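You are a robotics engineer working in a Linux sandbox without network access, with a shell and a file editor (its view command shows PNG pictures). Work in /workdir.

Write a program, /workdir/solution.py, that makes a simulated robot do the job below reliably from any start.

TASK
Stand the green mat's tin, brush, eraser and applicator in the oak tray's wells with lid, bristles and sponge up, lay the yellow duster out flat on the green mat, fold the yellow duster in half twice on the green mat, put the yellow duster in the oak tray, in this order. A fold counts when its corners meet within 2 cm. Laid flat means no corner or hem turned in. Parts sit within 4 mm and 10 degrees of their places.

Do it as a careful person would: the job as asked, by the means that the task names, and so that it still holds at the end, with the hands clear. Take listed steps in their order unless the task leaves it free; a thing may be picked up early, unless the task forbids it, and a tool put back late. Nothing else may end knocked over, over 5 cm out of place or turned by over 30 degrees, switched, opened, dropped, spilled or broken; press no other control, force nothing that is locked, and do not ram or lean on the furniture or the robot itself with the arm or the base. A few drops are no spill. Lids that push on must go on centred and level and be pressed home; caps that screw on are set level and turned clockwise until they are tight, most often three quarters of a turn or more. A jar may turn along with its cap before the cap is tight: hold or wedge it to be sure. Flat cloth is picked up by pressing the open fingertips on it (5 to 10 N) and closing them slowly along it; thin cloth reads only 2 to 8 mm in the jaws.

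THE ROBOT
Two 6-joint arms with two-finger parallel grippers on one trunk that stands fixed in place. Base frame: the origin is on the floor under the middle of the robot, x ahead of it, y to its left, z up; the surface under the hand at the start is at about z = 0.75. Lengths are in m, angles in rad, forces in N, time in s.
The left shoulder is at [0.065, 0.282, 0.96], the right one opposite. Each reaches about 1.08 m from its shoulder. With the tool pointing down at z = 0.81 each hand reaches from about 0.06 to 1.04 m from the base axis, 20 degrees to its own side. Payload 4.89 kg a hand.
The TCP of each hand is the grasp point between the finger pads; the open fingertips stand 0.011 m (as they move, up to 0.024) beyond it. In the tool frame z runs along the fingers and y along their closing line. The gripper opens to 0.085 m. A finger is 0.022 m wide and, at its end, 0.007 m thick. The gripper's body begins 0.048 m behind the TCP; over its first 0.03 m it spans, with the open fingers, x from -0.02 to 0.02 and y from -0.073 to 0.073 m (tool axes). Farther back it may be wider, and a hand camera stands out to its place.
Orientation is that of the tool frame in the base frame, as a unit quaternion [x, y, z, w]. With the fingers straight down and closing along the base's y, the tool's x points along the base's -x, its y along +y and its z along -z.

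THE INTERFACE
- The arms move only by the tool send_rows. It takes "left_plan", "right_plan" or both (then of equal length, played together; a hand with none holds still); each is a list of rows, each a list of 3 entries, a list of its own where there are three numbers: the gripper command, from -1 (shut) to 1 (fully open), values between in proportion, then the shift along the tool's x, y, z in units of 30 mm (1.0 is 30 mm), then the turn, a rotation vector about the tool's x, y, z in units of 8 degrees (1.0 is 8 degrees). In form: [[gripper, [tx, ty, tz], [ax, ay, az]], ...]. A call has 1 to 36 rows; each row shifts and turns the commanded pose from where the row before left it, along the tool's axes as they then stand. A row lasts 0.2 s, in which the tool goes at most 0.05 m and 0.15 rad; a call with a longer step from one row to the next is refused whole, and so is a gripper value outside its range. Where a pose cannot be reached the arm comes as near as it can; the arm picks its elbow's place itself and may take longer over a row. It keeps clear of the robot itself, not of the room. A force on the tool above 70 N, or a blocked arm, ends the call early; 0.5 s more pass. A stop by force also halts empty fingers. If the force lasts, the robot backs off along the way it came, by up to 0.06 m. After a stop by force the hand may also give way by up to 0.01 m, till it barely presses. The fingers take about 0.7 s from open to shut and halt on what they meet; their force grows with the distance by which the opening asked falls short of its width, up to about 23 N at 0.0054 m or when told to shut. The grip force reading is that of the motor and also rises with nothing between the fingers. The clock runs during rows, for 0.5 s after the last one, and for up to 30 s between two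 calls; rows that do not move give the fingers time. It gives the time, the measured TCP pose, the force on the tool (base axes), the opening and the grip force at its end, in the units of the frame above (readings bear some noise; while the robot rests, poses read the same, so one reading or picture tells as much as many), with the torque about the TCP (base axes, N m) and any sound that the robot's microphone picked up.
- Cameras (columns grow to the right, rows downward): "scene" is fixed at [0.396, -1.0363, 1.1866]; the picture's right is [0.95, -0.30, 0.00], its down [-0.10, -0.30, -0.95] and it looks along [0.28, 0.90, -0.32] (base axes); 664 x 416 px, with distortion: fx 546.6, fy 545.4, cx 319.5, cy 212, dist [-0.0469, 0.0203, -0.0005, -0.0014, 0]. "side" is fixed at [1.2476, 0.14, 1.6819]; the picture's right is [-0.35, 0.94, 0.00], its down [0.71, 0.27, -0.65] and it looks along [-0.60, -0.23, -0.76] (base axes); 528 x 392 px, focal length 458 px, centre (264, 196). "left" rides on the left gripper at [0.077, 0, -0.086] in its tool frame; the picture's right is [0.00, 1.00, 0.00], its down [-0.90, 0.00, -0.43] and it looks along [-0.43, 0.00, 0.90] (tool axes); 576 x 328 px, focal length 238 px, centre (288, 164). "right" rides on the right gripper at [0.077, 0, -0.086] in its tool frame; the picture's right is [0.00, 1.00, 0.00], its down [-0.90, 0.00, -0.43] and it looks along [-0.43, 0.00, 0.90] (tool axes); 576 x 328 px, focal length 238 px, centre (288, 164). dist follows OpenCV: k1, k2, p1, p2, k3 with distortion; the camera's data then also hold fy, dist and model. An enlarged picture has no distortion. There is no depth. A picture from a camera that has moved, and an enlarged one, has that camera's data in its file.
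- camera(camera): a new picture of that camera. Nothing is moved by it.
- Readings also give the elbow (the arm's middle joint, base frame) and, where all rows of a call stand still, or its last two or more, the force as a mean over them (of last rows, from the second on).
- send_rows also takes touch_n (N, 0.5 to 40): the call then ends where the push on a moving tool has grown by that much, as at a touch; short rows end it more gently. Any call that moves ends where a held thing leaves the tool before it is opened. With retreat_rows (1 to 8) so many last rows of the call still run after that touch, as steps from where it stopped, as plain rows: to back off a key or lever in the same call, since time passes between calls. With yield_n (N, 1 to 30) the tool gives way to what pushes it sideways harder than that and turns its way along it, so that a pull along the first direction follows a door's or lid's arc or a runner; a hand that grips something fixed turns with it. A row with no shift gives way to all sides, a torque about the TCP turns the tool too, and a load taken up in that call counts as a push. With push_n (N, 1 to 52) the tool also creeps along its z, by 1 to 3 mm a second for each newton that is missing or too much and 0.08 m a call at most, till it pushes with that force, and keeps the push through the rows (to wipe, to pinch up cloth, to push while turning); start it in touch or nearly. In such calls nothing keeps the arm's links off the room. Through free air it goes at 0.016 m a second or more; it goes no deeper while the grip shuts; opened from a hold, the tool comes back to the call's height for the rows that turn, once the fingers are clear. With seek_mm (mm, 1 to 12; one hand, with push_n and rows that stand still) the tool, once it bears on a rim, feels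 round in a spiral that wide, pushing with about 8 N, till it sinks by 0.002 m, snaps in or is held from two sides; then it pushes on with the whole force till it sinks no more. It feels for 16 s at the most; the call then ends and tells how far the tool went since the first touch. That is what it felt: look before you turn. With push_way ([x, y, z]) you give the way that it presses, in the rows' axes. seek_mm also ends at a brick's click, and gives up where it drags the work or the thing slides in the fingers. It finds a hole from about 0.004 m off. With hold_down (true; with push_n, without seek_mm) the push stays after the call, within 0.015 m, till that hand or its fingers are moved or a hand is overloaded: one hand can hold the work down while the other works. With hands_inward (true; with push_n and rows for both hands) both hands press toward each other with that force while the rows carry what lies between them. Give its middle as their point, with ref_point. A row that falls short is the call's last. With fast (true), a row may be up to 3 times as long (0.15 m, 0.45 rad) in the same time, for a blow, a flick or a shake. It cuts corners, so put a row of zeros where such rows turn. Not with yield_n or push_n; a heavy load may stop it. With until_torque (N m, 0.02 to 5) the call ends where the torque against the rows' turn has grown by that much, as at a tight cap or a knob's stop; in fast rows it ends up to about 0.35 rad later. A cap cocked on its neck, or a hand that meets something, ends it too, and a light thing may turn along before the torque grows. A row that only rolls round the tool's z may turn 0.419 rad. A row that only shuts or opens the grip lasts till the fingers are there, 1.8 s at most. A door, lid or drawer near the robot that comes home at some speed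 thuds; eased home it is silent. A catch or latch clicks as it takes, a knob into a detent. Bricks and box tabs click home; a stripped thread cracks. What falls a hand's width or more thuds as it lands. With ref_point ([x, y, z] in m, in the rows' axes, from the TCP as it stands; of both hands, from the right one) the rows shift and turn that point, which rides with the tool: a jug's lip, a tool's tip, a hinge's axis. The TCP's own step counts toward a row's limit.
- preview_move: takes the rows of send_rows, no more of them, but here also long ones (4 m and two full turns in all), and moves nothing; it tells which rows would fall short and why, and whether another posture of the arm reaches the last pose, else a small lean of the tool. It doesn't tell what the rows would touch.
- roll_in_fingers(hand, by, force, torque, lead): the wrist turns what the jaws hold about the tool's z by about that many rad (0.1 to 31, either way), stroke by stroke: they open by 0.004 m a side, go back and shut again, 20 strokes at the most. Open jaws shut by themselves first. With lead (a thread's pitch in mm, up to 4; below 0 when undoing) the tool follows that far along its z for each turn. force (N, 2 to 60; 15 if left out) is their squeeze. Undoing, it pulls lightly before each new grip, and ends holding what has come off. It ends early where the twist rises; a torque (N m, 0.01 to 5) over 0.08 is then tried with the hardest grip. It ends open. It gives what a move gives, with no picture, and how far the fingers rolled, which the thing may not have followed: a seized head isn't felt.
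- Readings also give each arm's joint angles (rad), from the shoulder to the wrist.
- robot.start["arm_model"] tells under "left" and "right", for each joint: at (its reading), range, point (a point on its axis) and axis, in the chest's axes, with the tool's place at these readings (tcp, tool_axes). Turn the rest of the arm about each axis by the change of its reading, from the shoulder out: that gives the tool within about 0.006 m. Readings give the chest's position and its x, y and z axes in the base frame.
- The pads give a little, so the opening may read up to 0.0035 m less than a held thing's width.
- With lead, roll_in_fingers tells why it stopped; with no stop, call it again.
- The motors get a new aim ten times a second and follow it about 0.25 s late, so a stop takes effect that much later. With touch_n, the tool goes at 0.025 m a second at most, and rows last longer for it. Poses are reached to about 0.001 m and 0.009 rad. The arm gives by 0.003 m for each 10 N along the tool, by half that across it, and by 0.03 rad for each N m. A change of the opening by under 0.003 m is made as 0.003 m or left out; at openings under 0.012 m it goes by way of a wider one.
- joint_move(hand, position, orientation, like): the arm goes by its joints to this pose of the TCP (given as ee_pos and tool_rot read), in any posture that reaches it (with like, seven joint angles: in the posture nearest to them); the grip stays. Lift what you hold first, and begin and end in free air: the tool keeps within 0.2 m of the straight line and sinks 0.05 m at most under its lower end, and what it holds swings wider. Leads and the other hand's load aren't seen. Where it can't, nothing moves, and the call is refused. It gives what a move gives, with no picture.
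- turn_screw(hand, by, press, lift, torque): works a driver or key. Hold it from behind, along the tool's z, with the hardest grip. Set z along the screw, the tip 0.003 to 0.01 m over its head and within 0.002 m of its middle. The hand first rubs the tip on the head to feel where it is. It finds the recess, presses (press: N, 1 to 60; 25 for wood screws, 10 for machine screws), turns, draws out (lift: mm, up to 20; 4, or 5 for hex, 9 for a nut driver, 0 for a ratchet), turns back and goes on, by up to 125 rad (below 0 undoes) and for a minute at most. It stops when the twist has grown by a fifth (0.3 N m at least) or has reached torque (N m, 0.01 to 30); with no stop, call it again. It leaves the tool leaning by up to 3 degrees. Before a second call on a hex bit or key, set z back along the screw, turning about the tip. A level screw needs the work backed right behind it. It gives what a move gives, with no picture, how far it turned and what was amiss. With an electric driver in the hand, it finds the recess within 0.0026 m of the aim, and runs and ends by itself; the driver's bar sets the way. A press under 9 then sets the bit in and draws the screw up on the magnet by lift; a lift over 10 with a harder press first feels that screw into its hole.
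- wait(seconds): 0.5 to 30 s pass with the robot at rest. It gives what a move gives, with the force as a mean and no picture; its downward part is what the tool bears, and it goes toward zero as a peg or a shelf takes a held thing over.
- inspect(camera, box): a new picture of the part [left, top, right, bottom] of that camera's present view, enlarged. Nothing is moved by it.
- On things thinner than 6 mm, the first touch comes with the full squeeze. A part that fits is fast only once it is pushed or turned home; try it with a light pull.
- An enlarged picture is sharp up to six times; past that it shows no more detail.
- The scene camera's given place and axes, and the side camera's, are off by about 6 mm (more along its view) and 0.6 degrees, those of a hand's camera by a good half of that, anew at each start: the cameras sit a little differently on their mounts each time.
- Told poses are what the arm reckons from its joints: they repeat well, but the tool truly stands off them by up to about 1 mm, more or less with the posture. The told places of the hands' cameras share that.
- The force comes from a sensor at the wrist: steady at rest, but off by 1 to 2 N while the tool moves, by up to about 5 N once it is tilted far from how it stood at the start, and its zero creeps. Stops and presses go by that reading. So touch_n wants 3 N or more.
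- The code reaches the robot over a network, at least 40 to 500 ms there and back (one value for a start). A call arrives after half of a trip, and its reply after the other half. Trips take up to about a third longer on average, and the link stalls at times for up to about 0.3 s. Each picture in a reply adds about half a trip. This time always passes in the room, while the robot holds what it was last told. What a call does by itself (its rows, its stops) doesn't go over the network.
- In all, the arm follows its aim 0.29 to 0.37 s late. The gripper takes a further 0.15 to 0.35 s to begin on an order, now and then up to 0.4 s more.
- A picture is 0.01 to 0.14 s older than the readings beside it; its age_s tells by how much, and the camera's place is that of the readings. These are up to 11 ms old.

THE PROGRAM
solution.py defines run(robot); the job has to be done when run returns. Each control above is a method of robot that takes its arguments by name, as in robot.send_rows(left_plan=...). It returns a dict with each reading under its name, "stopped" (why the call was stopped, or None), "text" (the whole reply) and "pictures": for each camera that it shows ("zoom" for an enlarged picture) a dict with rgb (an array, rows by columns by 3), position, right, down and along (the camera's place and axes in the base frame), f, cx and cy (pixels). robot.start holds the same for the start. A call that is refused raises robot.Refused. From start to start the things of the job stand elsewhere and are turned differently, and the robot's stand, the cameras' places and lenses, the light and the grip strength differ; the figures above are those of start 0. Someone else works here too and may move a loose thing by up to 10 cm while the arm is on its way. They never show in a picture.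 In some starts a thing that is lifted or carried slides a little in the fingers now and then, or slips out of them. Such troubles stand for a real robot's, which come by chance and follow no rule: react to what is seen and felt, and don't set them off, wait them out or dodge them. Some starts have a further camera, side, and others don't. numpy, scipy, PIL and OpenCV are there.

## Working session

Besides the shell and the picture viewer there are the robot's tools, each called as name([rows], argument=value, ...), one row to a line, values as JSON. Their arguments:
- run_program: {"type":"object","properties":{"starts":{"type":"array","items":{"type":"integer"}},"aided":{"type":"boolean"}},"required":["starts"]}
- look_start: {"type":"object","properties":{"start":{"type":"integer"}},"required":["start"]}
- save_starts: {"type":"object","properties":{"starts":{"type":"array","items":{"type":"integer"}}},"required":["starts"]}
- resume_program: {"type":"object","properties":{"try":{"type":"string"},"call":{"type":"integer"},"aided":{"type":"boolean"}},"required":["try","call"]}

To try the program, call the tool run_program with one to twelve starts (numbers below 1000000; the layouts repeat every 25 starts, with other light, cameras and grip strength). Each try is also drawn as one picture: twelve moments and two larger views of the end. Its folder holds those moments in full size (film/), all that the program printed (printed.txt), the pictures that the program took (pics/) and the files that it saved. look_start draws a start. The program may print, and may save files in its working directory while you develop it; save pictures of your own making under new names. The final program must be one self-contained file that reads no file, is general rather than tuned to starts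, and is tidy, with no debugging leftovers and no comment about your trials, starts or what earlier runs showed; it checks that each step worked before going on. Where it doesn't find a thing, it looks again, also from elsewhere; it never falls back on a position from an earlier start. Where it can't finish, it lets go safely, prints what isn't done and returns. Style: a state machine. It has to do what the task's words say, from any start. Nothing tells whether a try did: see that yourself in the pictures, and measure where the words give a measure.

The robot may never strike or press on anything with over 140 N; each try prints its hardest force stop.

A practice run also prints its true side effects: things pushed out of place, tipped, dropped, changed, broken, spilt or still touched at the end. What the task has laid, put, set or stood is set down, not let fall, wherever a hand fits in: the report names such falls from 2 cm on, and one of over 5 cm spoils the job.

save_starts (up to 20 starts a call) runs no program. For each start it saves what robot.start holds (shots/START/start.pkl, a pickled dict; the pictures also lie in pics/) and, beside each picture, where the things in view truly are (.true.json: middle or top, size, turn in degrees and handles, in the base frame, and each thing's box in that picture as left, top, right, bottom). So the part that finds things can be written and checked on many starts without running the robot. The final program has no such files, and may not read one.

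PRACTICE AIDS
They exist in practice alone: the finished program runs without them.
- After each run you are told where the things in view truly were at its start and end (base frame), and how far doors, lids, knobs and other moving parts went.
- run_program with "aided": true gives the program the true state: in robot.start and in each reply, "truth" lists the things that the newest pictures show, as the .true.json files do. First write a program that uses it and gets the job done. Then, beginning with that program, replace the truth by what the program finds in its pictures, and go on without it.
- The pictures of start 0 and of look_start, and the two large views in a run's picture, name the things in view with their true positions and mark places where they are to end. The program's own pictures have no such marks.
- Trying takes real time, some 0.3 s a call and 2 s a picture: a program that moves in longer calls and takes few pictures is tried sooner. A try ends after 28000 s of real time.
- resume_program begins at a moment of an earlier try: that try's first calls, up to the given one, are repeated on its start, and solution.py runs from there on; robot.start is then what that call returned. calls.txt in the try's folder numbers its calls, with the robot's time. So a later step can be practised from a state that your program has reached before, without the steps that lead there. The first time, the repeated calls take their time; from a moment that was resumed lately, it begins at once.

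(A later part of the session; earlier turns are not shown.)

```bash
cd /workdir/dev; cat p2_vision.py; cat p4_eyes.py
```

```text
from p1_motion import *  # build: drop


# ---------------------------------------------------------------- pictures

class Picture:
    """A hand camera's picture. `error` is the shift and turn by which the camera sits off its mount."""

    def __init__(self, data, error, balance=1.0, gap=OPEN):
        self.rgb = np.asarray(data["rgb"], np.float32)[..., :3] * np.float32(balance)
        self.f, self.middle = data["f"], np.array([data["cx"], data["cy"]])
        self.told = np.array(data["position"]), np.column_stack([data[k] for k in ("right", "down", "along")])
        self.correct(error)
        self.free = np.zeros(self.rgb.shape[:2], np.uint8)
        self.free[1:-1, 1:-1] = 1
        tip, inner = fingertip(gap) + 0.005, gap / 2 - 0.005
        pad = [(x, y, z) for x in (-0.016, 0.016) for y in (inner, inner + 0.023) for z in (tip, tip - 0.045)]
        link = [(x, y, z) for x in (-0.02, 0.02) for y, z in ((inner + 0.036, tip - 0.033), (0.085, -0.045))]
        for side in (-1, 1):
            for part in (pad, link + pad[1::2]):
                local = (np.array(part) * [1, side, 1] - CAMERA_AT) @ CAMERA_AXES
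                corners = np.int32(self.middle + self.f * local[:, :2] / local[:, 2:])
                cv2.fillConvexPoly(self.free, cv2.convexHull(corners), 0)

    def correct(self, error):
        position, axes = self.told
        self.position, self.axes = position + axes @ error[:3], axes @ turn(error[3:])

    def pixels(self, points):
        local = (np.asarray(points) - self.position) @ self.axes
        return self.middle + self.f * local[..., :2] / np.maximum(local[..., 2:], 1e-3)

    def rays(self, pixels):
        flat = (np.asarray(pixels) - self.middle) / self.f
        return np.concatenate([flat, np.ones_like(flat[..., :1])], -1) @ self.axes.T

    def ground(self, pixels, z):
        rays = self.rays(pixels)
        return self.position + rays * ((z - self.position[2]) / rays[..., 2])[..., None]

    def sample(self, points):
        """Colours at a grid of points, and which of these are in view, past the fingers."""
        columns, rows = np.moveaxis(np.clip(self.pixels(points) - 0.5, -9, 9999).astype(np.float32), -1, 0)
        return (cv2.remap(self.rgb, columns, rows, cv2.INTER_LINEAR, borderMode=cv2.BORDER_REPLICATE),
                cv2.remap(self.free, columns, rows, cv2.INTER_NEAREST) > 0)


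def white_balance(rgb):
    """Channel gains that make a room's commonest tint, that of its table, walls and floor, grey."""
    level = np.log(cv2.blur(rgb, (5, 5))[:200:3, ::3].reshape(-1, 3) + 4.0)
    tints, tint = level - level[:, 1:2], np.zeros(3)
    for window in (0.25, 0.15, 0.1, 0.1):
        tint = np.median(tints[np.abs(tints - tint).max(1) < window], 0)
    return np.exp(-tint)


def tints(rgb):
    """The log ratios of red and of blue to green, which the light changes little, and the green itself."""
    red, green, blue = np.moveaxis(np.log(cv2.GaussianBlur(rgb, (0, 0), 0.8) + 4.0), -1, 0)
    return red - green, blue - green, np.exp(green)


def is_yellow(warm, cool):
    return (cool < -0.58) & (warm > -0.05) & (warm < 0.5) & (cool + warm < -0.4)


class Chart:
    """Pictures laid out from above on the level z, sorted by colour; rows run along x, columns along y."""

    def __init__(self, pictures, centre, half, z, cell):
        self.origin, self.cell, self.z = np.asarray(centre)[:2] - half, cell, z
        shape = np.round(2 * np.ones(2) * half / cell).astype(int) + 1
        self.xy = self.place(np.moveaxis(np.indices(shape), 0, -1))
        self.rgb, self.seen = np.zeros((*shape, 3), np.float32), np.zeros(shape, bool)
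        for picture in pictures:
            rgb, seen = picture.sample(np.dstack([self.xy, np.full(shape, z)]))
            self.rgb[~self.seen] = rgb[~self.seen]
            self.seen |= seen
        seen, (warm, cool, light) = self.seen, tints(self.rgb)
        self.warm, self.cool, self.light = warm, cool, light
        self.green = seen & (warm < -0.11) & (cool < 0.0)
        self.red = seen & (warm > 0.55) & (cool > -0.35)
        self.yellow = seen & is_yellow(warm, cool)
        self.wood = seen & (warm > 0.11) & (warm < 0.55) & (cool < -0.18) & ~self.yellow
        self.grey = seen & (warm > -0.11) & (warm < 0.16) & (np.abs(cool + 0.03) < 0.2)
        usual = np.median(light[self.green]) if self.green.sum() > 200 else 80.0
        dim = cv2.GaussianBlur(light, (0, 0), 0.002 / cell) < 1.15 * usual
        darkest = cv2.erode(np.where(self.grey, cv2.blur(light, (3, 3)), 255), self.disc(0.012))
        self.pale = self.grey & (light > min(1.6 * usual, 200))
        self.black = self.grey & (light < 1.3 * darkest) & (light < 1.4 * usual)
        self.bare = self.green | (self.grey & dim)

    @property
    def bristly(self):
        level = np.uint8(40 * np.log(self.rgb[..., 1] + 8))
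        window = 2 * round(0.0045 / self.cell) + 1
        rough = cv2.GaussianBlur(25 * np.float32(cv2.absdiff(level, cv2.medianBlur(level, window))), (0, 0), window / 6)
        return self.seen & (cv2.medianBlur(np.uint8(np.clip(rough, 0, 255)), window) > 45) & ~self.green & ~self.red

    def place(self, index):
        return self.origin + self.cell * np.asarray(index, float)

    def value(self, layer, xy):
        index = np.moveaxis((np.asarray(xy) - self.origin) / self.cell, -1, 0)
        flat = ndimage.map_coordinates(layer.astype(np.float32), index.reshape(2, -1), order=1)
        return flat.reshape(index.shape[1:])

    def disc(self, radius):
        size = 2 * max(1, round(radius / self.cell)) + 1
        return cv2.getStructuringElement(cv2.MORPH_ELLIPSE, (size, size))

    def blobs(self, mask, close=0.0, trim=0.0):
        """The mask's filled patches, with gaps closed and thin parts trimmed, the largest first."""
        mask = mask.astype(np.uint8)
        if close:
            mask = cv2.morphologyEx(mask, cv2.MORPH_CLOSE, self.disc(close))
        mask = ndimage.binary_fill_holes(mask).astype(np.uint8)
        if trim:
            mask = cv2.morphologyEx(mask, cv2.MORPH_OPEN, self.disc(trim))
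        labels, count = ndimage.label(mask)
        order = np.argsort(-np.bincount(labels.ravel())[1:])[:12]
        return [Blob(self, labels == k + 1) for k in order] if count else []


class Blob:
    """A patch of a chart, with its outline and the smallest rectangle round it."""

    def __init__(self, chart, mask):
        self.chart, self.mask = chart, mask
        self.area = float(mask.sum()) * chart.cell ** 2
        self.centre = chart.xy[mask].mean(0)
        contour = max(cv2.findContours(mask.astype(np.uint8), cv2.RETR_EXTERNAL, cv2.CHAIN_APPROX_NONE)[0], key=len)
        self.outline = chart.place(contour[:, 0, ::-1])
        box = chart.place(cv2.boxPoints(cv2.minAreaRect(contour))[:, ::-1])
        short, long = sorted([box[1] - box[0], box[2] - box[1]], key=np.linalg.norm)
        self.frame = Frame(box.mean(0), heading(long))
        self.length, self.width = (float(np.linalg.norm(side)) + chart.cell for side in (long, short))
        self.whole = bool(ndimage.binary_erosion(chart.seen, iterations=2)[mask].all())


class Frame:
    """A place and heading on the table."""

    def __init__(self, centre, angle):
        self.centre, self.angle = np.array(centre, float), float(angle)
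        self.axes = np.array([along(angle), across(along(angle))])

    def out(self, local):
        return self.centre + np.asarray(local) @ self.axes

    def into(self, xy):
        return (np.asarray(xy) - self.centre) @ self.axes.T
from p3_shapes import *  # build: drop


# ---------------------------------------------------------------- looking

SIGHT = 0.20                # between the fingers and the clearest line of sight of a hand's camera
TRAVEL_Z = 0.90
REST = {h: (np.array([0.42, 0.42 * SIDE[h], 1.08]), tool()) for h in HANDS}


def viewpoint(hand, target, distance, yaws):
    """A pose that looks at the target from above, as nearly straight down as the arm's reach allows."""
    way = outward(hand, target)
    for slant in np.arange(0.0, 1.0, 0.03):
        tilt = turn(at(-across(way), 0) * slant)
        for yaw in yaws:
            rot = tilt @ tool(yaw, -SIGHT * along(yaw))
            p = target + tilt @ UP * distance - rot @ CAMERA_AT
            if reachable(hand, p, rot):
                return p, rot
    raise Setback("a place is too far off to look at")


class Eyes:
    """Takes the hands' cameras where they are needed and keeps what is known of them."""

    def __init__(self, rig):
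        self.rig = rig
        self.error = {h: np.zeros(6) for h in HANDS}
        self.balance = {h: white_balance(np.float32(rig.robot.start["pictures"][h]["rgb"])) for h in HANDS}

    def travel(self, goals, gap=None):
        """Moves hands to their goals by way of a safe height; a hand without a goal goes to rest."""
        rig = self.rig
        ends = {hand: goals.get(hand, REST[hand]) for hand in HANDS}
        for _ in range(2):
            starts, ways = {}, {}
            for hand, (q, end) in ends.items():
                p, rot = rig.aim[hand]
                if hand in goals or apart(p, q) > 0.01:
                    starts[hand] = [(at(p, max(p[2], TRAVEL_Z)), rot)]
                    if ends[hand] is REST[hand] and apart(p, rig.aim[OTHER[hand]][0]) < 0.35:
                        starts[hand].append((starts[hand][0][0] + (0.0, 0.12 * SIDE[hand], 0.0), rot))
                    ways[hand] = [(at(q, max(q[2], TRAVEL_Z)), end), (q, end), (q, end)]
            stopped = rig.play(rig.route(starts)) or rig.play(rig.route(ways), None if gap is None else dict.fromkeys(goals, [gap]))
            if not stopped and all(apart(rig.pose(hand)[0], q) < 0.015 for hand, (q, _) in ends.items()):
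                return
        raise Setback(f"an arm did not get where it was to go: {stopped}")

    def rest(self):
        self.travel(REST, OPEN)

    def look(self, hand, target=None, half=None):
        """A picture from where the hand is, enlarged to `half` round the target if that is given."""
        if target is None:
            data = self.rig.robot.camera(camera=hand)["pictures"][hand]
        else:
            lens = self.rig.robot.start["pictures"][hand]
            p, rot = self.rig.pose(hand)
            local = (rot.T @ (target - p) - CAMERA_AT) @ CAMERA_AXES
            size = np.array(lens["rgb"].shape[1::-1], float)
            span = size * min(1.0, 2 * lens["f"] * half / local[2] / size[1])
            corner = np.clip([lens["cx"], lens["cy"]] + lens["f"] * local[:2] / local[2] - span / 2, 0, size - span)
            box = [int(v) for v in (*corner, *(corner + span))]
            data = self.rig.robot.inspect(camera=hand, box=box)["pictures"]["zoom"]
        return Picture(data, self.error[hand], self.balance[hand], self.rig.gap(hand))

    def peer(self, hand, target, distance, half, yaws=None):
        """Goes over the target and takes an enlarged picture of it."""
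        ahead = heading(outward(hand, target))
        yaws = yaws or [ahead + SIDE[hand] * swing for swing in (0.0, 0.8, 1.6, 2.2)]
        self.travel({hand: viewpoint(hand, target, distance, yaws)}, OPEN)
        return self.look(hand, target, half)

    def overview(self, spots):
        """Wide pictures of the table from over each hand's spot."""
        self.travel({hand: (at(xy, 1.16), reaching(hand, at(xy, 1.16), 0.0)) for hand, xy in spots.items()}, OPEN)
        return [self.look(hand) for hand in spots]

    def calibrate(self, hand, tray):
        """Fits how the hand's camera sits on its mount from views all round the wells; gives the tray."""
        wells = at(tray.out((-0.09, 0.0)), BLOCK_Z)
        ahead = heading(outward(hand, wells))
        pictures = []
        for swing, distance, aside in ((-2.2, 0.22, 0), (0, 0.26, -0.13), (0, 0.26, 0.13), (1, 0.36, 0), (2.2, 0.22, 0)):
            spot = wells + at(across(along(ahead)), 0) * aside
            self.travel({hand: viewpoint(hand, spot, distance, [ahead + swing])}, OPEN)
            pictures.append(self.look(hand, wells, 0.1))
        tray, error, share = fit_tray(pictures, tray, 0.012, np.zeros(6))
        note("calibrate", hand, tray.centre * 1000, tray.angle, error * 1000, share)  # dbg
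        if share < 0.3:
            raise Setback("the tray's wells are not where they seemed")
        self.error[hand] = error
        return tray
```

```bash
cd /workdir/dev; cat p6_outline.py p7_cloth.py
```

```text
from p5_kit import *  # build: drop


# ---------------------------------------------------------------- seeing the duster

HEM = 0.294


class Corner:
    """A convex corner of an outline, with the ways along its two edges."""

    def __init__(self, point, back, forth):
        self.point, self.back, self.forth = point, unit(back), unit(forth)
        self.angle = math.acos(np.clip(self.back @ self.forth, -1, 1))
        self.inward = unit(self.back + self.forth)


class Hem:
    """Two corners that a hem seems to join, as the hands would share them, and how much speaks against it."""

    def __init__(self, first, second, bow):
        way = unit(second.point - first.point)
        self.inward, self.length = across(way), apart(first.point, second.point)
        self.corners = dict(zip(HANDS, sorted((first, second), key=lambda corner: corner.point @ (0.5, -1.0))))
        self.angle = heading(-across(self.corners["left"].point - self.corners["right"].point))
        self.flaw = abs(self.length - HEM) + bow + 0.03 * max(abs(corner.angle - math.pi / 2) for corner in (first, second))

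    def spot(self, hand, aside, inside):
        return self.corners[hand].point - SIDE[hand] * aside * across(along(self.angle)) + inside * self.inward


class Outline:
    """The duster's outline from above, anticlockwise in steps of a millimetre."""

    def __init__(self, blob):
        self.blob, self.centre, self.area = blob, blob.centre, blob.area
        ring = blob.outline if cv2.contourArea(np.float32(blob.outline), True) > 0 else blob.outline[::-1]
        ring = ndimage.gaussian_filter1d(ring, 1.0, axis=0, mode="wrap")
        run = np.cumsum(np.linalg.norm(ring - np.roll(ring, 1, 0), axis=1))
        self.line = np.column_stack([np.interp(np.arange(0, run[-1], 0.001), run, v, period=run[-1]) for v in ring.T])
        self.in_view = blob.chart.value(ndimage.binary_erosion(blob.chart.seen, iterations=5), self.line) > 0.5

    def corners(self, arm, widest):
        """The corners narrower than `widest` between chords of the length `arm`, by their places in the line."""
        steps = round(arm * 1000)
        back, forth = (np.roll(self.line, k, 0) - self.line for k in (steps, -steps))
        angle = (np.arctan2(*back.T[::-1]) - np.arctan2(*forth.T[::-1])) % (2 * math.pi)
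        peaks = (angle == ndimage.minimum_filter1d(angle, 2 * steps, mode="wrap")) & (angle < widest) & self.in_view
        return {int(k): Corner(self.line[k], back[k], forth[k]) for k in np.flatnonzero(peaks)}

    def hems(self):
        corners, found = self.corners(0.03, 2.3), []
        for i, first in corners.items():
            for j, second in corners.items():
                if -0.075 < apart(first.point, second.point) - HEM < 0.03:
                    between = np.roll(self.line, -i, 0)[:(j - i) % len(self.line)]
                    bow = np.abs((between - first.point) @ across(unit(second.point - first.point))).max()
                    if bow < 0.04:
                        found.append(Hem(first, second, bow))
        return found

    def box(self, angle):
        """The frame and size of the rectangle, turned by about `angle`, that the edges follow, and its corners.

        The corners are the outline's own, near right first and then anticlockwise.
        """
        frame = Frame(self.blob.frame.centre, angle + wrap(self.blob.frame.angle - angle, math.pi / 2))
        for _ in range(2):
            local = frame.into(self.line)
            scaled = local / np.abs(local).max(0)
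            sides, slopes = [], []
            for axis, sign in ((0, -1), (0, 1), (1, -1), (1, 1)):
                side = local[(sign * scaled[:, axis] > 0.5) & (np.abs(scaled[:, 1 - axis]) < 0.8)]
                slope, level = np.polyfit(side[:, 1 - axis], side[:, axis], 1) if len(side) > 5 else (0.0, 0.0)
                sides.append(level)
                slopes.append(slope if axis else -slope)
            sides = np.reshape(sides, (2, 2))
            frame = Frame(frame.out(sides.mean(1)), frame.angle + np.mean(slopes))
        local = frame.into(self.line)
        corners = np.array([local[(local @ way).argmax()] for way in ((-1, -1), (1, -1), (1, 1), (-1, 1))])
        return frame, sides[:, 1] - sides[:, 0] + self.blob.chart.cell, corners


def spot_duster(pictures, tray, centre, half, z, cell=0.001):
    """The largest yellow patch round `centre`, with its pale sheen, if it is large enough for the duster."""
    chart = Chart(pictures, centre, half, z, cell)
    near = cv2.dilate(cv2.morphologyEx(np.uint8(chart.yellow), cv2.MORPH_OPEN, chart.disc(0.002)), chart.disc(0.012)) > 0
    sheen = near & chart.seen & (chart.warm > 0.03) & (chart.cool < -0.25) & (TRAY.beyond(tray.into(chart.xy)) > 0.02)
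    blobs = chart.blobs(chart.yellow | sheen, close=0.002)
    return blobs[0] if blobs and blobs[0].area > 0.007 else None


def lowest_tip(picture, near):
    """The sight line to the lowest point of the cloth that hangs about the point `near`, or None."""
    count, labels = cv2.connectedComponents(np.uint8(is_yellow(*tints(picture.rgb)[:2]) & (picture.free > 0)))
    rays = picture.rays(np.moveaxis(np.indices(labels.shape)[::-1], 0, -1) + 0.5)
    facing = at(unit((near - picture.position)[:2]), 0)
    points = picture.position + rays * ((near - picture.position) @ facing / (rays @ facing))[..., None]
    within = (np.linalg.norm(points[..., :2] - near[:2], axis=-1) < 0.18) & (points[..., 2] > picture.position[2] - 0.05)
    sizes = np.bincount(labels[within], minlength=count)[1:]
    if count < 2 or sizes.max() < 60:
        return None
    cloth = within & np.isin(labels, 1 + np.flatnonzero(sizes > 0.2 * sizes.max()))
    bottom = cloth & (points[..., 2] < points[cloth][:, 2].min() + 0.002)
    return picture.position, points[bottom][points[bottom][:, 2].argmin()]


def meeting(lines):
    """The point nearest to sight lines, each given by its camera and a point on it; near views count more."""
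    weights = [(np.eye(3) - np.outer(unit(q - p), unit(q - p))) / apart(p, q) ** 2 for p, q in lines]
    return np.linalg.solve(sum(weights), sum(w @ p for w, (p, _) in zip(weights, lines)))
from p6_outline import *  # build: drop


# ---------------------------------------------------------------- holding the duster

HANG_Z = 1.29               # of the fingertips that hold it by one corner
INSET = 0.013               # of a pinch from the side hem
# Pinches at a corner, from the neatest to the surest: how far along the hem, how far inside it, and how wide.
PINCHES = ((INSET, 0.015, 0.036), (0.016, 0.030, 0.044), (0.035, 0.036, 0.054))
BITE = 0.034                # of a pinch from the fold that it takes up


def tipped(hand, tip, yaw, leans, gap=0.0):
    """The pose with the fingertips at `tip` for the first of `leans` in reach, and that lean's rank from 0 to 1."""
    for k, lean in enumerate(leans):
        rot = tool(yaw, lean)
        p = tip - fingertip(gap) * rot[:, 2]
        if posture(hand, p, rot)[0] <= MAX_SPAN:
            return (p, rot), k / len(leans)
    return (p, rot), 1.0


def leant(hand, tip, yaw, lean):
    """As `tipped`, for one lean, to which as much of an outward lean is added as it takes to reach."""
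    return tipped(hand, tip, yaw, [lean + t * outward(hand, tip) for t in np.arange(0.0, 1.3, 0.02)])


def squarely(hand, tip, yaw):
    """As `leant` for an upright tool, but turned so that, however it leans, its pads still stand along `yaw`."""
    (_, rot), _ = leant(hand, tip, yaw, np.zeros(2))
    return leant(hand, tip, yaw - wrap(heading(-rot[:, 0]) - yaw), np.zeros(2))


def laying_leans(hand, tip, way, least):
    """Leans from `least` along `way` on, first further that way and then round toward the arm's reach."""
    swing = wrap(heading(outward(hand, tip)) - heading(way))
    most = max(least, 1.0 * math.cos(swing))
    first = [size * way for size in np.arange(least, most, 0.03)]
    return first + [(1 - t) * most * way + t * 1.25 * outward(hand, tip) for t in np.linspace(0, 1, 30)]


def pinch_pose(hand, xy, yaw, z, gap, tilt=(0.0, 0.0)):
    """The pose with both fingertips on the level z, leant about their closing line only; also gives the lean."""
    way = along(yaw) * np.sign(along(yaw) @ outward(hand, xy))
    for lean in np.arange(0.0, 0.9, 0.03):
        rot = tool(yaw, lean * way + tilt)
        p = at(xy + way * min(0.008, 0.08 * lean), z + 0.011 * math.sin(lean)) - fingertip(gap) * rot[:, 2]
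        if posture(hand, p + 0.02 * UP, rot)[0] <= MAX_SPAN:
            break
    return (p, rot), lean


class Pair:
    """Both hands on one line of the cloth: their distance from its middle and their yaws from its heading."""

    def __init__(self, half, twists):
        self.half, self.twists = half, twists

    def poses(self, x, y, z, angle, lean):
        """Each hand's pose and strain, with the line's middle at x, y, z and the tips leant along `angle`."""
        way, found = along(angle), {}
        for hand in HANDS:
            tip = at((x, y) + SIDE[hand] * self.half * across(way), z)
            leans = laying_leans(hand, tip, way if lean >= 0 else -way, abs(lean))
            found[hand] = tipped(hand, tip, angle + self.twists[hand], leans)
        return found


class Hands:
    """The ways in which the fingers take, move and leave the cloth."""

    def __init__(self, rig, eyes, kit):
        self.rig, self.eyes, self.kit = rig, eyes, kit

    def holds(self, hand):
        return self.rig.asked[hand] == 0 and self.rig.gap(hand) > 0.0008

    def holding(self, *hands):
        if not all(self.holds(hand) for hand in hands):
            raise Setback("the duster is not in the fingers")

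    def tips(self, hand):
        p, rot = self.rig.pose(hand)
        return p + rot[:, 2] * fingertip(0.0)

    def move(self, ways, step=0.03):
        stopped = self.rig.play(self.rig.route(ways, step))
        if stopped:
            raise Setback(f"a hand was stopped: {stopped}")

    def shift(self, hands, *shifts, step=0.02):
        self.move({h: [(self.rig.aim[h][0] + s, self.rig.aim[h][1]) for s in shifts] for h in hands}, step)

    def touch_down(self, poses, gaps):
        """Brings open fingertips from above to their poses."""
        above = {h: (p + 0.04 * UP, rot) for h, (p, rot) in poses.items()}
        if not any(self.holds(hand) for hand in HANDS):
            self.eyes.travel(above, max(gaps.values()))
        self.rig.play(self.rig.route({h: [pose] * 3 for h, pose in above.items()}), {h: [gap] for h, gap in gaps.items()})
        self.move({h: [pose] for h, pose in poses.items()}, 0.012)

    def pinch(self, tries, yaws):
        """Presses the fingertips on the cloth, shuts them along it and lifts a little to try the hold.

        Each hand goes through its `tries`, a place and an opening each, until it has a hold.
        """
        rig = self.rig
        for k in range(max(map(len, tries.values()))):
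            grips = {h: tries[h][k] for h in tries if k < len(tries[h]) and not self.holds(h)}
            if not grips:
                break
            self.touch_down({h: pinch_pose(h, xy, yaws[h], self.kit.level(xy) + 0.002, gap)[0] for h, (xy, gap) in grips.items()},
                            {h: gap for h, (_, gap) in grips.items()})
            rig.play({h: [rig.aim[h]] * 6 for h in grips},
                     {h: np.array([3, 3, 3, 2, 1, 0]) * gap / 3 for h, (_, gap) in grips.items()}, push_n=7)
            first = [(h, gap, round(pinch_pose(h, xy, yaws[h], MAT_Z, gap)[1], 2), rig.gap(h)) for h, (xy, gap) in grips.items()]  # dbg
            lifted = rig.route({h: [(rig.aim[h][0] + 0.035 * UP, rig.aim[h][1])] * 3 for h in grips}, 0.012)
            if rig.play(lifted):
                rig.play({h: path[-1:] * 3 for h, path in lifted.items()})
            note("pinched", k, first, [rig.gap(h) for h in grips])  # dbg
        self.holding(*tries)

    def pinch_fold(self, hand, fold, way, yaw):
        """Pins all layers down with one finger, `way` from their fold, and rolls the fold up to it with the other."""
        rig, gap = self.rig, BITE + 0.008
        self.touch_down({hand: pinch_pose(hand, fold + way * (BITE - gap / 2), yaw, MAT_Z + 0.005, gap, way * 0.01)[0]}, {hand: gap})
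        rig.play({hand: [rig.aim[hand]] * 4}, push_n=8)
        p, rot = rig.aim[hand]
        gaps = [*np.repeat(np.linspace(gap, 0.012, 9)[1:], 3), *[0.0] * 5]
        rig.play({hand: [(p + at(way * (gap - g) / 2, -0.0026) - rot[:, 2] * (fingertip(g) - fingertip(gap)), rot)
                         for g in gaps]}, {hand: gaps})
        self.shift([hand], *[0.004 * UP] * 3, 0.015 * UP, step=0.005)
        note("fold pinched", hand, rig.gap(hand), self.tips(hand))  # dbg
        self.holding(hand)

    def stroke(self, hand, yaw, way, pull=(0.0, 0.0)):
        """Lowers the shut fingers along a way of x, y and height over the mat, presses, and draws them by `pull`."""
        rig = self.rig
        poses = [pinch_pose(hand, point[:2], yaw, MAT_Z + point[2], 0.0)[0] for point in way]
        self.eyes.travel({hand: poses[0]}, 0.0)
        self.move({hand: poses[1:]}, 0.006)
        rig.play({hand: [rig.aim[hand]] * 4}, push_n=3.5)
        if any(pull):
            p, rot = rig.aim[hand]
            rig.play({hand: [(p + at(pull, 0) * min(1, k / 5), rot) for k in range(1, 7)]}, push_n=3)
        self.shift([hand], 0.04 * UP)

    def sweep(self, pair, keys, step):
        """Moves a pair of hands through keys of x, y, z, heading and lean."""
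        keys, dense = np.array(keys, float), []
        for a, b in zip(keys, keys[1:]):
            count = math.ceil(max(apart(a[:3], b[:3]) + pair.half * abs(b[3] - a[3]), 1e-6) / step)
            dense += [pair.poses(*(a + (b - a) * k / count)) for k in range(1, count + 1)]
        self.move({hand: [poses[hand][0] for poses in dense] for hand in HANDS}, 0.045)
        self.holding(*HANDS)

    def stretch(self, pair, half, key, step):
        """Widens a pair of hands to `half`, or until the cloth between them is taut."""
        pair.half = half
        if self.rig.play(self.rig.route({hand: [pose] for hand, (pose, _) in pair.poses(*key).items()}, step), touch_n=4):
            pair.half = min(half, apart(self.tips("left"), self.tips("right")) / 2)
        note("stretch", half, pair.half)  # dbg

    def slide_out(self, ways):
        """Opens fingers that lean along each hand's way and draws them back from the cloth."""
        aim = self.rig.aim
        self.rig.fingers(ways, [0.02])
        self.move({h: [(aim[h][0] + at(-back * way, rise), aim[h][1]) for back, rise in ((0.04, 0.016), (0.045, 0.07))]
                   for h, way in ways.items()}, 0.02)

    def reach_under(self, point, azimuth, back, dip=0.445):
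        """The pose of a hand that comes from aside, its camera below it, `back` short of the point."""
        rot = tool(azimuth, along(azimuth) * (math.pi / 2 - dip))
        return point - at(along(azimuth), 0) * back, rot

    def take_lowest(self, holder, spot):
        """Hangs the cloth over a spot and takes its lowest tip with the other hand; gives the length between."""
        rig, taker = self.rig, OTHER[holder]
        azimuth = heading(outward(taker, spot)) - SIDE[taker] * 0.7
        yaw, top = azimuth + math.pi, at(spot, HANG_Z)
        hang = tipped(holder, top, yaw, [t * outward(holder, spot) for t in np.arange(0, 1.4, 0.03)])[0]
        p, rot = rig.aim[holder]
        self.move({holder: [(at(p, HANG_Z), reaching(holder, at(p, HANG_Z), heading(-rot[:, 0]))), hang]})
        self.holding(holder)
        for attempt in range(4):
            tip, lines = top + at(along(yaw) * 0.05, -0.35), []
            aside = min((azimuth - 0.8, azimuth + 0.8), key=lambda a: abs(posture(taker, *self.reach_under(tip, a, 0.2))[0] - 0.5))
            first, last = (azimuth, aside) if attempt % 2 else (aside, azimuth)
            for way, back in ((first, 0.2), (last, 0.2), (last, 0.08)):
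                view = self.reach_under(tip + 0.015 * UP, way, back)
                rig.go(taker, view, view, view, gap=0.07)
                line = lowest_tip(self.eyes.look(taker), tip)
                if line is None:
                    raise Setback("the duster is not seen to hang from the hand")
                lines.append(line)
                tip = meeting(lines) if len(lines) > 1 else line[1]
                note("tip", tip, self.rig.pose(taker)[0])  # dbg
            truth(rig, "hanging")  # dbg
            self.move({taker: [self.reach_under(tip + 0.016 * UP, last, -0.005 * (attempt > 1))] * 2}, 0.02)
            rig.fingers([taker], [0.0])
            self.holding(holder)
            if self.holds(taker):
                return apart(top, tip)
            rig.go(taker, self.reach_under(tip, last, 0.2), gap=0.07)
        raise Setback("the duster's lowest corner was missed")
```

```bash
cd /workdir/dev; cat p8_duster.py
```

```text
from p7_cloth import *  # build: drop


# ---------------------------------------------------------------- laying out and folding the duster

# How far along the lay, how high and how far leant the fingertips go, from the laid cloth's middle.
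DIAGONAL_LAY = ((0.12, 1.14, 0.0), (0.24, 1.02, 0.0), (0.24, 0.961, 0.0), (0.03, 0.797, 0.0), (0.0, 0.769, 0.0))
HEM_LAY = ((0.188, 1.05, 0.2), (0.188, 1.036, 0.2), (0.135, 1.007, 0.3), (-0.078, 0.800, 0.6), (-0.1215, 0.7746, 0.7))
FOLD_LAY = ((-0.128, 0.926, -0.1), (-0.128, 0.901, -0.1), (-0.080, 0.8765, -0.2), (0.033, 0.789, -0.5), (0.064, 0.7746, -0.7))
# The first fold's held end as it is lifted: how far forward, to the left, up and leant.
FLAG_LIFT = ((0.01, -0.03, 0.08, 0.5), (0.02, -0.07, 0.14, 0.35), (0.02, -0.08, 0.16, 0.25))
# The strip's held end: how far ahead of the end that rests, how high, and how far the right hand leans.
END_LAY = ((-0.06, 0.31, 0.4), (-0.15, 0.30, 0.4), (-0.15, 0.225, 0.4), (0.06, 0.22, 0.4),
           (0.125, 0.122, 0.4), (0.096, 0.108, 0.5), (0.056, 0.082, 0.6))
END_RETURN = ((0.022, 0.045, 0.7), (0.004, 0.018, 0.7))
SKEW = 0.3                  # of the right hand's clamp from the strip's length
TRAIL = 0.07                # from the fingers that draw the folded duster to the point about which it swings
# How far past the compartment's middle and how high the fingertips draw it.
TRAY_LAY = ((-0.23, 0.779), (-0.135, 0.807), (-0.06, 0.807), (0.0, 0.802), (0.05, 0.785), (0.06, 0.776))


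def lay_keys(frame, lay):
    return [(*frame.out((s, 0.0)), z, frame.angle, lean) for s, z, lean in lay]


def nearer_hand(xy):
    return min(HANDS, key=lambda hand: apart(xy, SHOULDER[hand][:2]))


class Duster(Hands):
    """Spreads the duster, folds it twice and takes it to the tray."""

    def __init__(self, rig, eyes, kit):
        super().__init__(rig, eyes, kit)
        self.place = None           # where it was last seen or laid
        self.outline = None
        self.floor = None           # a chart of the mat
        self.room = None            # and how far each of its cells is from what stands there

    # ---- looking

    def search(self):
        """Looks over the table for the duster, from one place after the other."""
        for spot in self.kit.mat.out([(-0.1, 0.45), (-0.1, -0.05), (-0.05, 0.2), (-0.1, -0.4), (-0.1, 0.7)]):
            pictures = self.eyes.overview({nearer_hand(spot): spot - (0.08, 0.0)})
            blob = spot_duster(pictures, self.kit.tray, spot, 0.5, MAT_Z, 0.004)
            if blob:
                return blob.centre
        raise Setback("the duster was not found")

    def see(self, half, angle=0.0):
        """Looks straight down on the duster, expected within `half` of its last place; gives its outline."""
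        blob = None
        for _ in range(4):
            if self.place is None:
                self.place = self.search()
            hand, z = nearer_hand(self.place), max(MAT_Z, min(FLOOR_Z, self.kit.level(self.place))) + 0.002
            yaws = [angle + SIDE[hand] * quarter * math.pi / 2 for quarter in (0, 1, -1)]
            picture = self.eyes.peer(hand, at(self.place, z), 0.03 + 2.3 * half, half, yaws)
            blob = spot_duster([picture], self.kit.tray, self.place, half + 0.08, z)
            self.place = blob.centre if blob else None
            if blob and blob.whole:
                break
            half = min(0.22, half + 0.04)
        if not blob:
            raise Setback("the duster was not found")
        self.outline = Outline(blob)
        return self.outline

    def square(self, side, angle, slack):
        """The frame, size and corners of the outline if it is a square with about this side, else None."""
        frame, size, corners = self.outline.box(angle)
        note("box", frame.centre, math.degrees(frame.angle), size * 1000, "corners", (np.abs(corners) - size / 2) * 1000, "fill", self.outline.area / size.prod()); truth(self.rig, "box")  # dbg
        if (np.abs(size - side).max() < slack and (size / 2 - np.abs(corners)).max() < 0.004 + slack
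                and abs(self.outline.area / size.prod() - 1) < 0.04):
            return frame, size, frame.out(corners)
        return None

    def on_mat(self, points):
        return MAT.beyond(self.kit.mat.into(points)).max() < 0

    # ---- choosing places

    def chart_mat(self):
        """Notes how much room there is on the mat; the tray is given twice the berth of other things."""
        mat = self.kit.mat
        pictures = self.eyes.overview({"left": mat.out((-0.2, 0.12)), "right": mat.out((-0.2, -0.23))})
        self.floor = chart = Chart(pictures, mat.out((0.0, -0.1)), 0.32, MAT_Z, 0.004)
        free = cv2.morphologyEx(np.uint8(chart.green | chart.yellow | ~chart.seen), cv2.MORPH_CLOSE, chart.disc(0.008))
        taken = (free == 0) & (MAT.beyond(mat.into(chart.xy)) < -0.012)
        self.room = np.minimum(ndimage.distance_transform_edt(~taken) * chart.cell, TRAY.beyond(self.kit.tray.into(chart.xy)) / 2)

    def leftmost(self, size, x, angle, margin):
        """The frame farthest to the left on the mat, at this x and angle, that has room for a rectangle, or None."""
        mat, rim = self.kit.mat, Shape(size, MAT_Z, blunt=0.0).edge[::3, :2]
        inside = np.vstack([rim * share for share in (1.0, 0.75, 0.5, 0.25)])
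        for y in np.arange(0.1, -0.25, -0.005):
            frame = Frame(mat.out((x, y)), mat.angle + angle)
            points = frame.out(inside)
            local = mat.into(points)
            if local[:, 1].min() > 0.02 - MAT.size[1] / 2 and self.floor.value(self.room, points[local[:, 0] > -0.27]).min() > margin:
                return frame
        return None

    def best_place(self, frames, cost=lambda frame: 0.0):
        frames = [frame for frame in frames if frame]
        if not frames:
            raise Setback("there is no room for the duster on the mat")
        return min(frames, key=cost)

    def flat_place(self, next_pinch, overhang):
        """Where both hands can lay the duster flat, and then pinch it `next_pinch` beyond its middle."""
        mat, pair = self.kit.mat, Pair(HEM / 2 - INSET, {hand: -math.pi / 2 for hand in HANDS})

        def cost(frame):
            strain = max(strain for key in lay_keys(frame, HEM_LAY)[1::3] for _, strain in pair.poses(*key).values())
            lean = max(pinch_pose(hand, frame.out((next_pinch, SIDE[hand] * pair.half)), frame.angle + math.pi / 2, MAT_Z, 0.04)[1]
                       for hand in HANDS)
            cramped = max(0.0, 0.55 - frame.out((HEM_LAY[-1][0], pair.half))[0])
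            return (3 * strain ** 6 + lean + 20 * cramped + 0.3 * abs(frame.angle - mat.angle)
                    + 1.5 * abs(mat.into(frame.centre)[0] + 0.045))

        return self.best_place([self.leftmost((HEM, HEM), x + HEM / 2 * along(angle).sum() + 0.028 - MAT.size[0] / 2, angle, 0.025)
                                for angle in np.radians(np.arange(0, 41, 5)) for x in np.arange(-overhang, 0.05, 0.02)], cost)

    # ---- spreading

    def free_to_pinch(self, xy):
        local = self.kit.tray.into(xy)
        return TRAY.beyond(local) > 0.035 or np.abs(local - COMPARTMENT).max() < 0.055

    def pick_up(self, by_tip):
        """Pinches the duster by its sharpest tip, or else well inside its outline; gives the hand."""
        outline = self.see(0.17)
        tips = [tip for tip in outline.corners(0.012, 2.0).values() if self.free_to_pinch(tip.point)
                and self.kit.mat.into(tip.point)[0] > -MAT.size[0] / 2 - 0.02
                and apart(tip.point, SHOULDER[nearer_hand(tip.point)][:2]) < 0.95]
        if by_tip and tips:
            tip = min(tips, key=lambda corner: corner.angle)
            tries, yaw = [(tip.point + tip.inward * inside, gap) for _, inside, gap in PINCHES[:2]], heading(tip.inward)
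        else:
            chart, depth = outline.blob.chart, ndimage.distance_transform_edt(outline.blob.mask)
            inner = chart.xy[::5, ::5][depth[::5, ::5] > min(30, 0.7 * depth.max())]
            tries, yaw = [(min(inner, key=lambda xy: xy[0] + (not self.free_to_pinch(xy))), 0.05)], 0.0
        place = tries[0][0]
        hand = "left" if apart(place, SHOULDER["left"][:2]) < 0.88 else nearer_hand(place)
        note("pick", hand, place, yaw); truth(self.rig, "heap")  # dbg
        self.pinch({hand: tries}, {hand: yaw + math.pi * (abs(wrap(yaw - heading(outward(hand, place)))) > 2.6)})
        return hand

    def lay_diagonal(self, holder):
        """Gets two opposite corners into the hands and lays the duster down as a triangle."""
        mat = self.kit.mat
        angle, twists = mat.angle + 0.38, {hand: -SIDE[hand] * math.pi / 2 for hand in HANDS}
        frame = Frame(mat.out((-0.185, 0.035)) - 0.19 * across(along(angle)), angle)
        keys = lay_keys(frame, DIAGONAL_LAY)
        for _ in range(4):
            length = self.take_lowest(holder, mat.out((np.clip(0.76 - mat.centre[0], -0.11, 0.1), 0.04)))
            note("length", length)  # dbg
            self.shift([OTHER[holder]], 0.04 * UP)
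            self.move({hand: [pose] for hand, (pose, _) in Pair(max(0.1, length / 2 - 0.02), twists).poses(*keys[0]).items()})
            self.holding(*HANDS)
            if length > 0.335:
                break
            self.rig.fingers([holder], [0.04])
            holder = OTHER[holder]
            self.eyes.travel({holder: self.rig.aim[holder]})
        else:
            raise Setback("no two opposite corners of the duster could be taken")
        pair = Pair(length / 2 - 0.02, twists)
        self.stretch(pair, min(0.19, length / 2 + 0.007), keys[0], 0.005)
        truth(self.rig, "stretched")  # dbg
        self.sweep(pair, keys, 0.015)
        self.place = frame.out((0.08, 0.0))
        self.rig.fingers(HANDS, [0.025])
        self.move({h: [(self.rig.aim[h][0] + at(SIDE[h] * 0.03 * frame.axes[1], rise), self.rig.aim[h][1]) for rise in (0.01, 0.06)]
                   for h in HANDS}, 0.015)

    def twists(self, grips, angle, frame):
        """Each hand's yaw from the held hem's heading: one that its wrist allows throughout, camera on the high side."""
        def demerit(hand, twist):
            pose, lean = pinch_pose(hand, grips[hand], angle + twist, MAT_Z, 0.04)
            pair = Pair(HEM / 2 - INSET, {h: twist for h in HANDS})
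            rolls = [posture(hand, *pose)[1]] + [posture(hand, *pair.poses(*key)[hand][0])[1] for key in lay_keys(frame, HEM_LAY)]
            return 10 * (max(np.abs(np.unwrap(rolls))) > MAX_ROLL) - pose[1][2, 0] + 0.02 * max(np.abs(rolls))
        return {hand: min((-math.pi / 2, math.pi / 2), key=lambda twist: demerit(hand, twist)) for hand in HANDS}

    def lift_and_lay(self, twists, drift, slack, frame, lay):
        """Lifts the cloth that both hands have pinched, takes up the slack between them and lays it down in a frame."""
        left, right = (self.tips(hand)[:2] for hand in HANDS)
        pair, middle, keys = Pair(apart(left, right) / 2 + 0.001, twists), (left + right) / 2, lay_keys(frame, lay)
        angle, top = frame.angle + wrap(heading(-across(left - right)) - frame.angle), keys[0][2] + 0.015
        self.sweep(pair, [(*middle, MAT_Z + 0.04, angle, 0.0), (*(middle + drift), MAT_Z + 0.6 * (top - MAT_Z), angle, 0.0),
                          (*(middle + drift), top, angle, 0.0), (*keys[0][:2], top, *keys[0][3:]), keys[0]], 0.025)
        if slack > 0.004:
            self.stretch(pair, pair.half + slack / 2, keys[0], 0.0015)
        self.rig.robot.wait(seconds=1)
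        truth(self.rig, "hang")  # dbg
        self.sweep(pair, keys, 0.015)
        self.place = frame.centre

    def best_hem(self):
        """The best hem that both hands can pinch, or None."""
        options = []
        for hem in self.outline.hems():
            grips = [hem.spot(hand, *PINCHES[0][:2]) for hand in HANDS]
            lean = max(pinch_pose(hand, xy, hem.angle + math.pi / 2, MAT_Z, 0.04)[1] for hand, xy in zip(HANDS, grips))
            note("hem", hem.flaw, hem.length, lean, *grips, hem.inward)  # dbg
            if lean < 0.6 and all(self.free_to_pinch(xy) and self.kit.mat.into(xy)[0] > -0.24 for xy in grips):
                options.append((hem.flaw + 0.02 * lean + 0.012 * hem.inward[0], hem))
        return min(options, key=lambda option: option[0])[1] if options else None

    def lay_by_hem(self, hem):
        """Lays the duster out by a hem: flat on the mat by a clean far one, else so that the far one is in reach next."""
        clean = hem.flaw < 0.025 and hem.inward @ along(hem.angle) < 0 and self.outline.area > 0.7 * HEM ** 2
        frame = self.flat_place(0.0, 0.0) if clean else self.flat_place(HEM / 2 - 0.02, 0.1)
        note("lay", clean, self.kit.mat.into(frame.centre), math.degrees(frame.angle), hem.length)  # dbg
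        tries = {hand: [(hem.spot(hand, aside, inside), gap) for aside, inside, gap in PINCHES[not clean and corner.angle > 1.2:]]
                 for hand, corner in hem.corners.items()}
        angle = frame.angle + wrap(hem.angle - frame.angle)
        twists = self.twists({hand: tries[hand][0][0] for hand in HANDS}, angle, frame)
        self.pinch(tries, {hand: angle + twists[hand] for hand in HANDS})
        self.lift_and_lay(twists, hem.inward * 0.09, min(0.03, HEM - hem.length), frame, HEM_LAY)
        self.slide_out({hand: frame.axes[0] for hand in HANDS})
        return frame.angle

    def smooth(self, corner, inward):
        """Lays a curled corner down with a slanting stroke outward."""
        hand = nearer_hand(corner)
        ahead = heading(outward(hand, corner))
        self.stroke(hand, ahead + wrap(heading(inward) - ahead, math.pi),
                    [at(corner + inside * inward, height) for inside, height in ((0.04, 0.028), (0.02, 0.009), (0.01, 0.004))])

    # ---- folding

    def fold_across(self, corners):
        """Lifts the flat duster by the middles of its side hems, so that it hangs in two halves, and lays it down.

        The strip then runs away from the robot, and the left hand keeps hold of its near end; gives its heading.
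        """
        right, left = corners[:2].mean(0), corners[2:].mean(0)
        inset = 0.012 * unit(left - right)
        x = max(-0.04, 0.73 - self.kit.mat.centre[0])
        strip = self.best_place(self.leftmost((HEM, HEM / 2), x, angle, 0.04) for angle in (-0.2, 0.0, -0.4))
        note("strip", self.kit.mat.into(strip.centre), strip.angle)  # dbg
        self.pinch({"right": [(right + inset, 0.04)], "left": [(left - inset, 0.04)]}, dict.fromkeys(HANDS, heading(-inset)))
        self.lift_and_lay(dict.fromkeys(HANDS, -math.pi / 2), 0.0, 0.0, Frame(strip.centre, strip.angle + math.pi / 2), FOLD_LAY)
        self.slide_out({"right": -strip.axes[1]})
        truth(self.rig, "strip")  # dbg
        return strip.angle

    def take_double_corner(self, angle):
        """Lifts the first fold's held end until the two corners beside it hang free, and clamps these."""
        rig, held = self.rig, Frame(self.tips("left")[:2], angle)
        lift = [leant("left", at(held.out((x, y)), MAT_Z + z), angle, -lean * held.axes[1])[0] for x, y, z, lean in FLAG_LIFT]
        clamp = at(held.out(np.add(FLAG_LIFT[-1][:2], (-0.024, 0.005))), MAT_Z + FLAG_LIFT[-1][2] - 0.11)
        before, rot = self.reach_under(clamp, angle, 0.08, 0.5)
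        aside = at(-0.12 * held.axes[1], 0.12)
        rig.play(rig.route({"right": [(rig.aim["right"][0] + aside, rig.aim["right"][1]), (before + aside, rot),
                                      (before + 0.06 * UP, rot), (before, rot)]}), {"right": [OPEN]})
        self.move({"left": lift + lift[-1:] * 3}, 0.015)
        note("flag", self.tips("left"), clamp); self.eyes.look("right"); truth(rig, "flag")  # dbg
        self.move({"right": [self.reach_under(clamp, angle, 0.0, 0.5)] * 2}, 0.02)
        rig.fingers(["right"], [0.0])
        note("clamp", self.tips("right"), rig.gap("right")); self.eyes.look("right"); truth(rig, "clamp")  # dbg
        self.holding(*HANDS)

    def carry_end(self, end, width, keys):
        """Moves the strip's held end through keys, which count from the frame of the end that rests."""
        ways = {hand: [] for hand in HANDS}
        for forward, height, lean in keys:
            left = at(end.out((forward + 0.012, min(0.132 - width / 2, width / 2 - 0.012))), MAT_Z + height)
            right = at(end.out((forward + 0.026, 0.009 - width / 2)), MAT_Z + height)
            ways["left"].append(leant("left", left, end.angle, -0.7 * end.axes[1])[0])
            ways["right"].append(leant("right", right, end.angle + math.pi / 2 - SKEW, lean * along(end.angle - SKEW))[0])
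        self.move(ways, 0.015)
        self.holding(*HANDS)

    def resting_end(self, end):
        """The frame and the width of the strip's end that lies on the mat, near the frame `end`."""
        z = MAT_Z + 0.003
        blob = spot_duster([self.eyes.look("left", at(end.centre, z), 0.11)], self.kit.tray, end.centre, 0.16, z)
        corners = [corner.point for corner in Outline(blob).corners(0.02, 2.2).values()] if blob else []
        expected = end.out([(0.0, -HEM / 4), (0.0, HEM / 4)])
        right, left = (min([*corners, end.centre], key=lambda corner: apart(corner, place)) for place in expected)
        note("resting", right, left, end.into(right) * 1000, end.into(left) * 1000, apart(right, left))  # dbg
        if max(apart(right, expected[0]), apart(left, expected[1])) > 0.045 or abs(apart(right, left) - HEM / 2) > 0.02:
            raise Setback("the strip's end did not come to lie straight")
        return Frame((right + left) / 2, heading(-across(left - right))), apart(right, left)

    def fold_along(self):
        """Lifts the strip, combs its free end over the table's edge, lays half of it down and brings the held end back."""
        spot = self.best_place([self.leftmost((HEM / 2 + 0.04, HEM / 2), -0.1, 0.0, 0.045)])
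        end = Frame(spot.out((-HEM / 4, 0.0)), spot.angle)
        self.carry_end(end, HEM / 2, END_LAY[:2])
        self.rig.robot.wait(seconds=1)
        truth(self.rig, "hang")  # dbg
        self.carry_end(end, HEM / 2, END_LAY[2:])
        self.place = spot.centre
        truth(self.rig, "hover")  # dbg
        end, width = self.resting_end(end)
        self.carry_end(end, width, END_RETURN)
        note("down", self.tips("left"), self.tips("right")); truth(self.rig, "down")  # dbg
        self.slide_out({"left": -end.axes[1], "right": along(end.angle - SKEW)})
        self.place = end.out((HEM / 4, 0.0))
        self.draw_taut(end.out((0.0, -width / 2)), end.angle)

    def draw_taut(self, corner, angle):
        """Draws the second fold's slack out of the top layer until it shows beyond the corner that rests under it."""
        for strokes in range(5):
            self.see(0.11, angle)
            stack, size, _ = self.outline.box(angle)
            beyond = -(Frame(corner, stack.angle).into(self.outline.line) @ (1, 0))[
                np.linalg.norm(self.outline.line - corner, axis=1) < 0.035].min(initial=1.0)
            note("taut", strokes, beyond * 1000, size * 1000); truth(self.rig, "taut")  # dbg
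            if beyond > 0.004:
                return
            if strokes < 4:
                place = stack.out((0.033, 0.022) - size / 2)
                self.stroke("right", stack.angle - math.pi / 2, [at(place + 0.01 * stack.axes[0], 0.035), at(place, 0.005)],
                            -0.007 * stack.axes[0])
        raise Setback("the second fold's corners do not meet")

    # ---- putting away

    def sled_way(self, stack, size, aside):
        """The places and headings by which the stack's fold, held `aside` from its middle, is drawn into the tray."""
        lane = Frame(self.kit.tray.out(COMPARTMENT), self.kit.tray.angle + math.pi / 2)
        start = stack.out((size[0] / 2 - BITE - TRAIL, 0.0))
        ahead = lane.into(start)[1] / -(stack.axes[0] @ lane.axes[1])
        bend, straight = start + ahead * stack.axes[0], lane.out((-0.195, 0.0))
        ease = bend - min(ahead, 1.3 * apart(bend, straight)) * stack.axes[0]
        trail = [(start, stack.axes[0])]
        trail += [((1 - t) ** 2 * ease + 2 * t * (1 - t) * bend + t * t * straight, unit((1 - t) * (bend - ease) + t * (straight - bend)))
                  for t in np.linspace(0, 1, 9)]
        trail += [(lane.out((s - TRAIL, 0.0)), lane.axes[0]) for s, _ in TRAY_LAY[2:]]
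        tips = [xy + TRAIL * way + aside * across(way) for xy, way in trail]
        return [(at(tip, np.interp(lane.into(tip)[0], *zip(*TRAY_LAY))), heading(way)) for tip, (_, way) in zip(tips, trail)]

    def put_away(self, stack, size):
        """Pinches the stack by its second fold and draws it into the tray, low enough that it never hangs."""
        def towing(hand, twist, aside):
            return zip(*[squarely(hand, tip, angle + twist) for tip, angle in self.sled_way(stack, size, aside)])

        def demerit(hand, twist):
            poses, strains = towing(hand, twist, 0.0)
            rolls = np.unwrap([posture(hand, *pose)[1] for pose in poses])
            camera = min((p + rot @ CAMERA_AT)[2] for p, rot in poses[-4:])
            return (10 * (np.abs(rolls).max() > MAX_ROLL) + max(strains) + 10 * max(0.0, 0.865 - camera)
                    + pinch_pose(hand, fold, stack.angle + twist, MAT_Z, 0.04)[1] / 2)

        fold = stack.out((size[0] / 2, 0.0))
        hand, twist = min(((hand, twist) for hand in HANDS for twist in (-math.pi / 2, math.pi / 2)), key=lambda way: demerit(*way))
        self.pinch_fold(hand, fold, -stack.axes[0], stack.angle + twist)
        poses, _ = towing(hand, twist, stack.into(self.tips(hand)[:2])[1])
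        note("sled", hand, twist, demerit(hand, twist), stack.into(self.tips(hand)[:2]))  # dbg
        truth(self.rig, "pinched")  # dbg
        self.place = None
        self.move({hand: poses}, 0.012)
        truth(self.rig, "in")  # dbg
        self.holding(hand)
        self.rig.fingers([hand], [0.02])
        self.shift([hand], *[at(0.005 * self.kit.tray.axes[1], rise) for rise in (0.03, 0.08)])
        self.place = self.kit.tray.out(COMPARTMENT)

    def let_go(self):
        """Sets down on the mat whatever the hands hold of the duster, and opens them."""
        rig, mat = self.rig, self.kit.mat
        holders = sorted(filter(self.holds, HANDS), key=lambda hand: -self.tips(hand)[2])
        if holders and self.tips(holders[0])[2] > MAT_Z + 0.07:
            hand = holders[0]
            rig.fingers([OTHER[hand]], [0.04])
            self.eyes.travel({hand: rig.aim[hand]})
            yaw, top = heading(outward(hand, mat.centre)), at(self.tips(hand), max(1.18, self.tips(hand)[2]))
            way = [top] + [at(mat.out(xy), z) for xy, z in (((-0.02, -0.08), 1.18), ((-0.02, -0.08), 1.05), ((-0.17, -0.03), MAT_Z + 0.02))]
            rig.go(hand, *[leant(hand, tip, yaw, np.zeros(2))[0] for tip in way], step=0.025)
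            self.place = mat.out((-0.07, -0.06))
        elif holders:
            rig.play(rig.route({h: [(rig.aim[h][0] - max(0.0, self.tips(h)[2] - MAT_Z - 0.015) * UP, rig.aim[h][1])] for h in holders},
                               0.01), touch_n=5)
        rig.fingers(HANDS, [0.04])
        rig.play(rig.route({hand: [(rig.aim[hand][0] + 0.06 * UP, rig.aim[hand][1])] for hand in HANDS}, 0.02))
```

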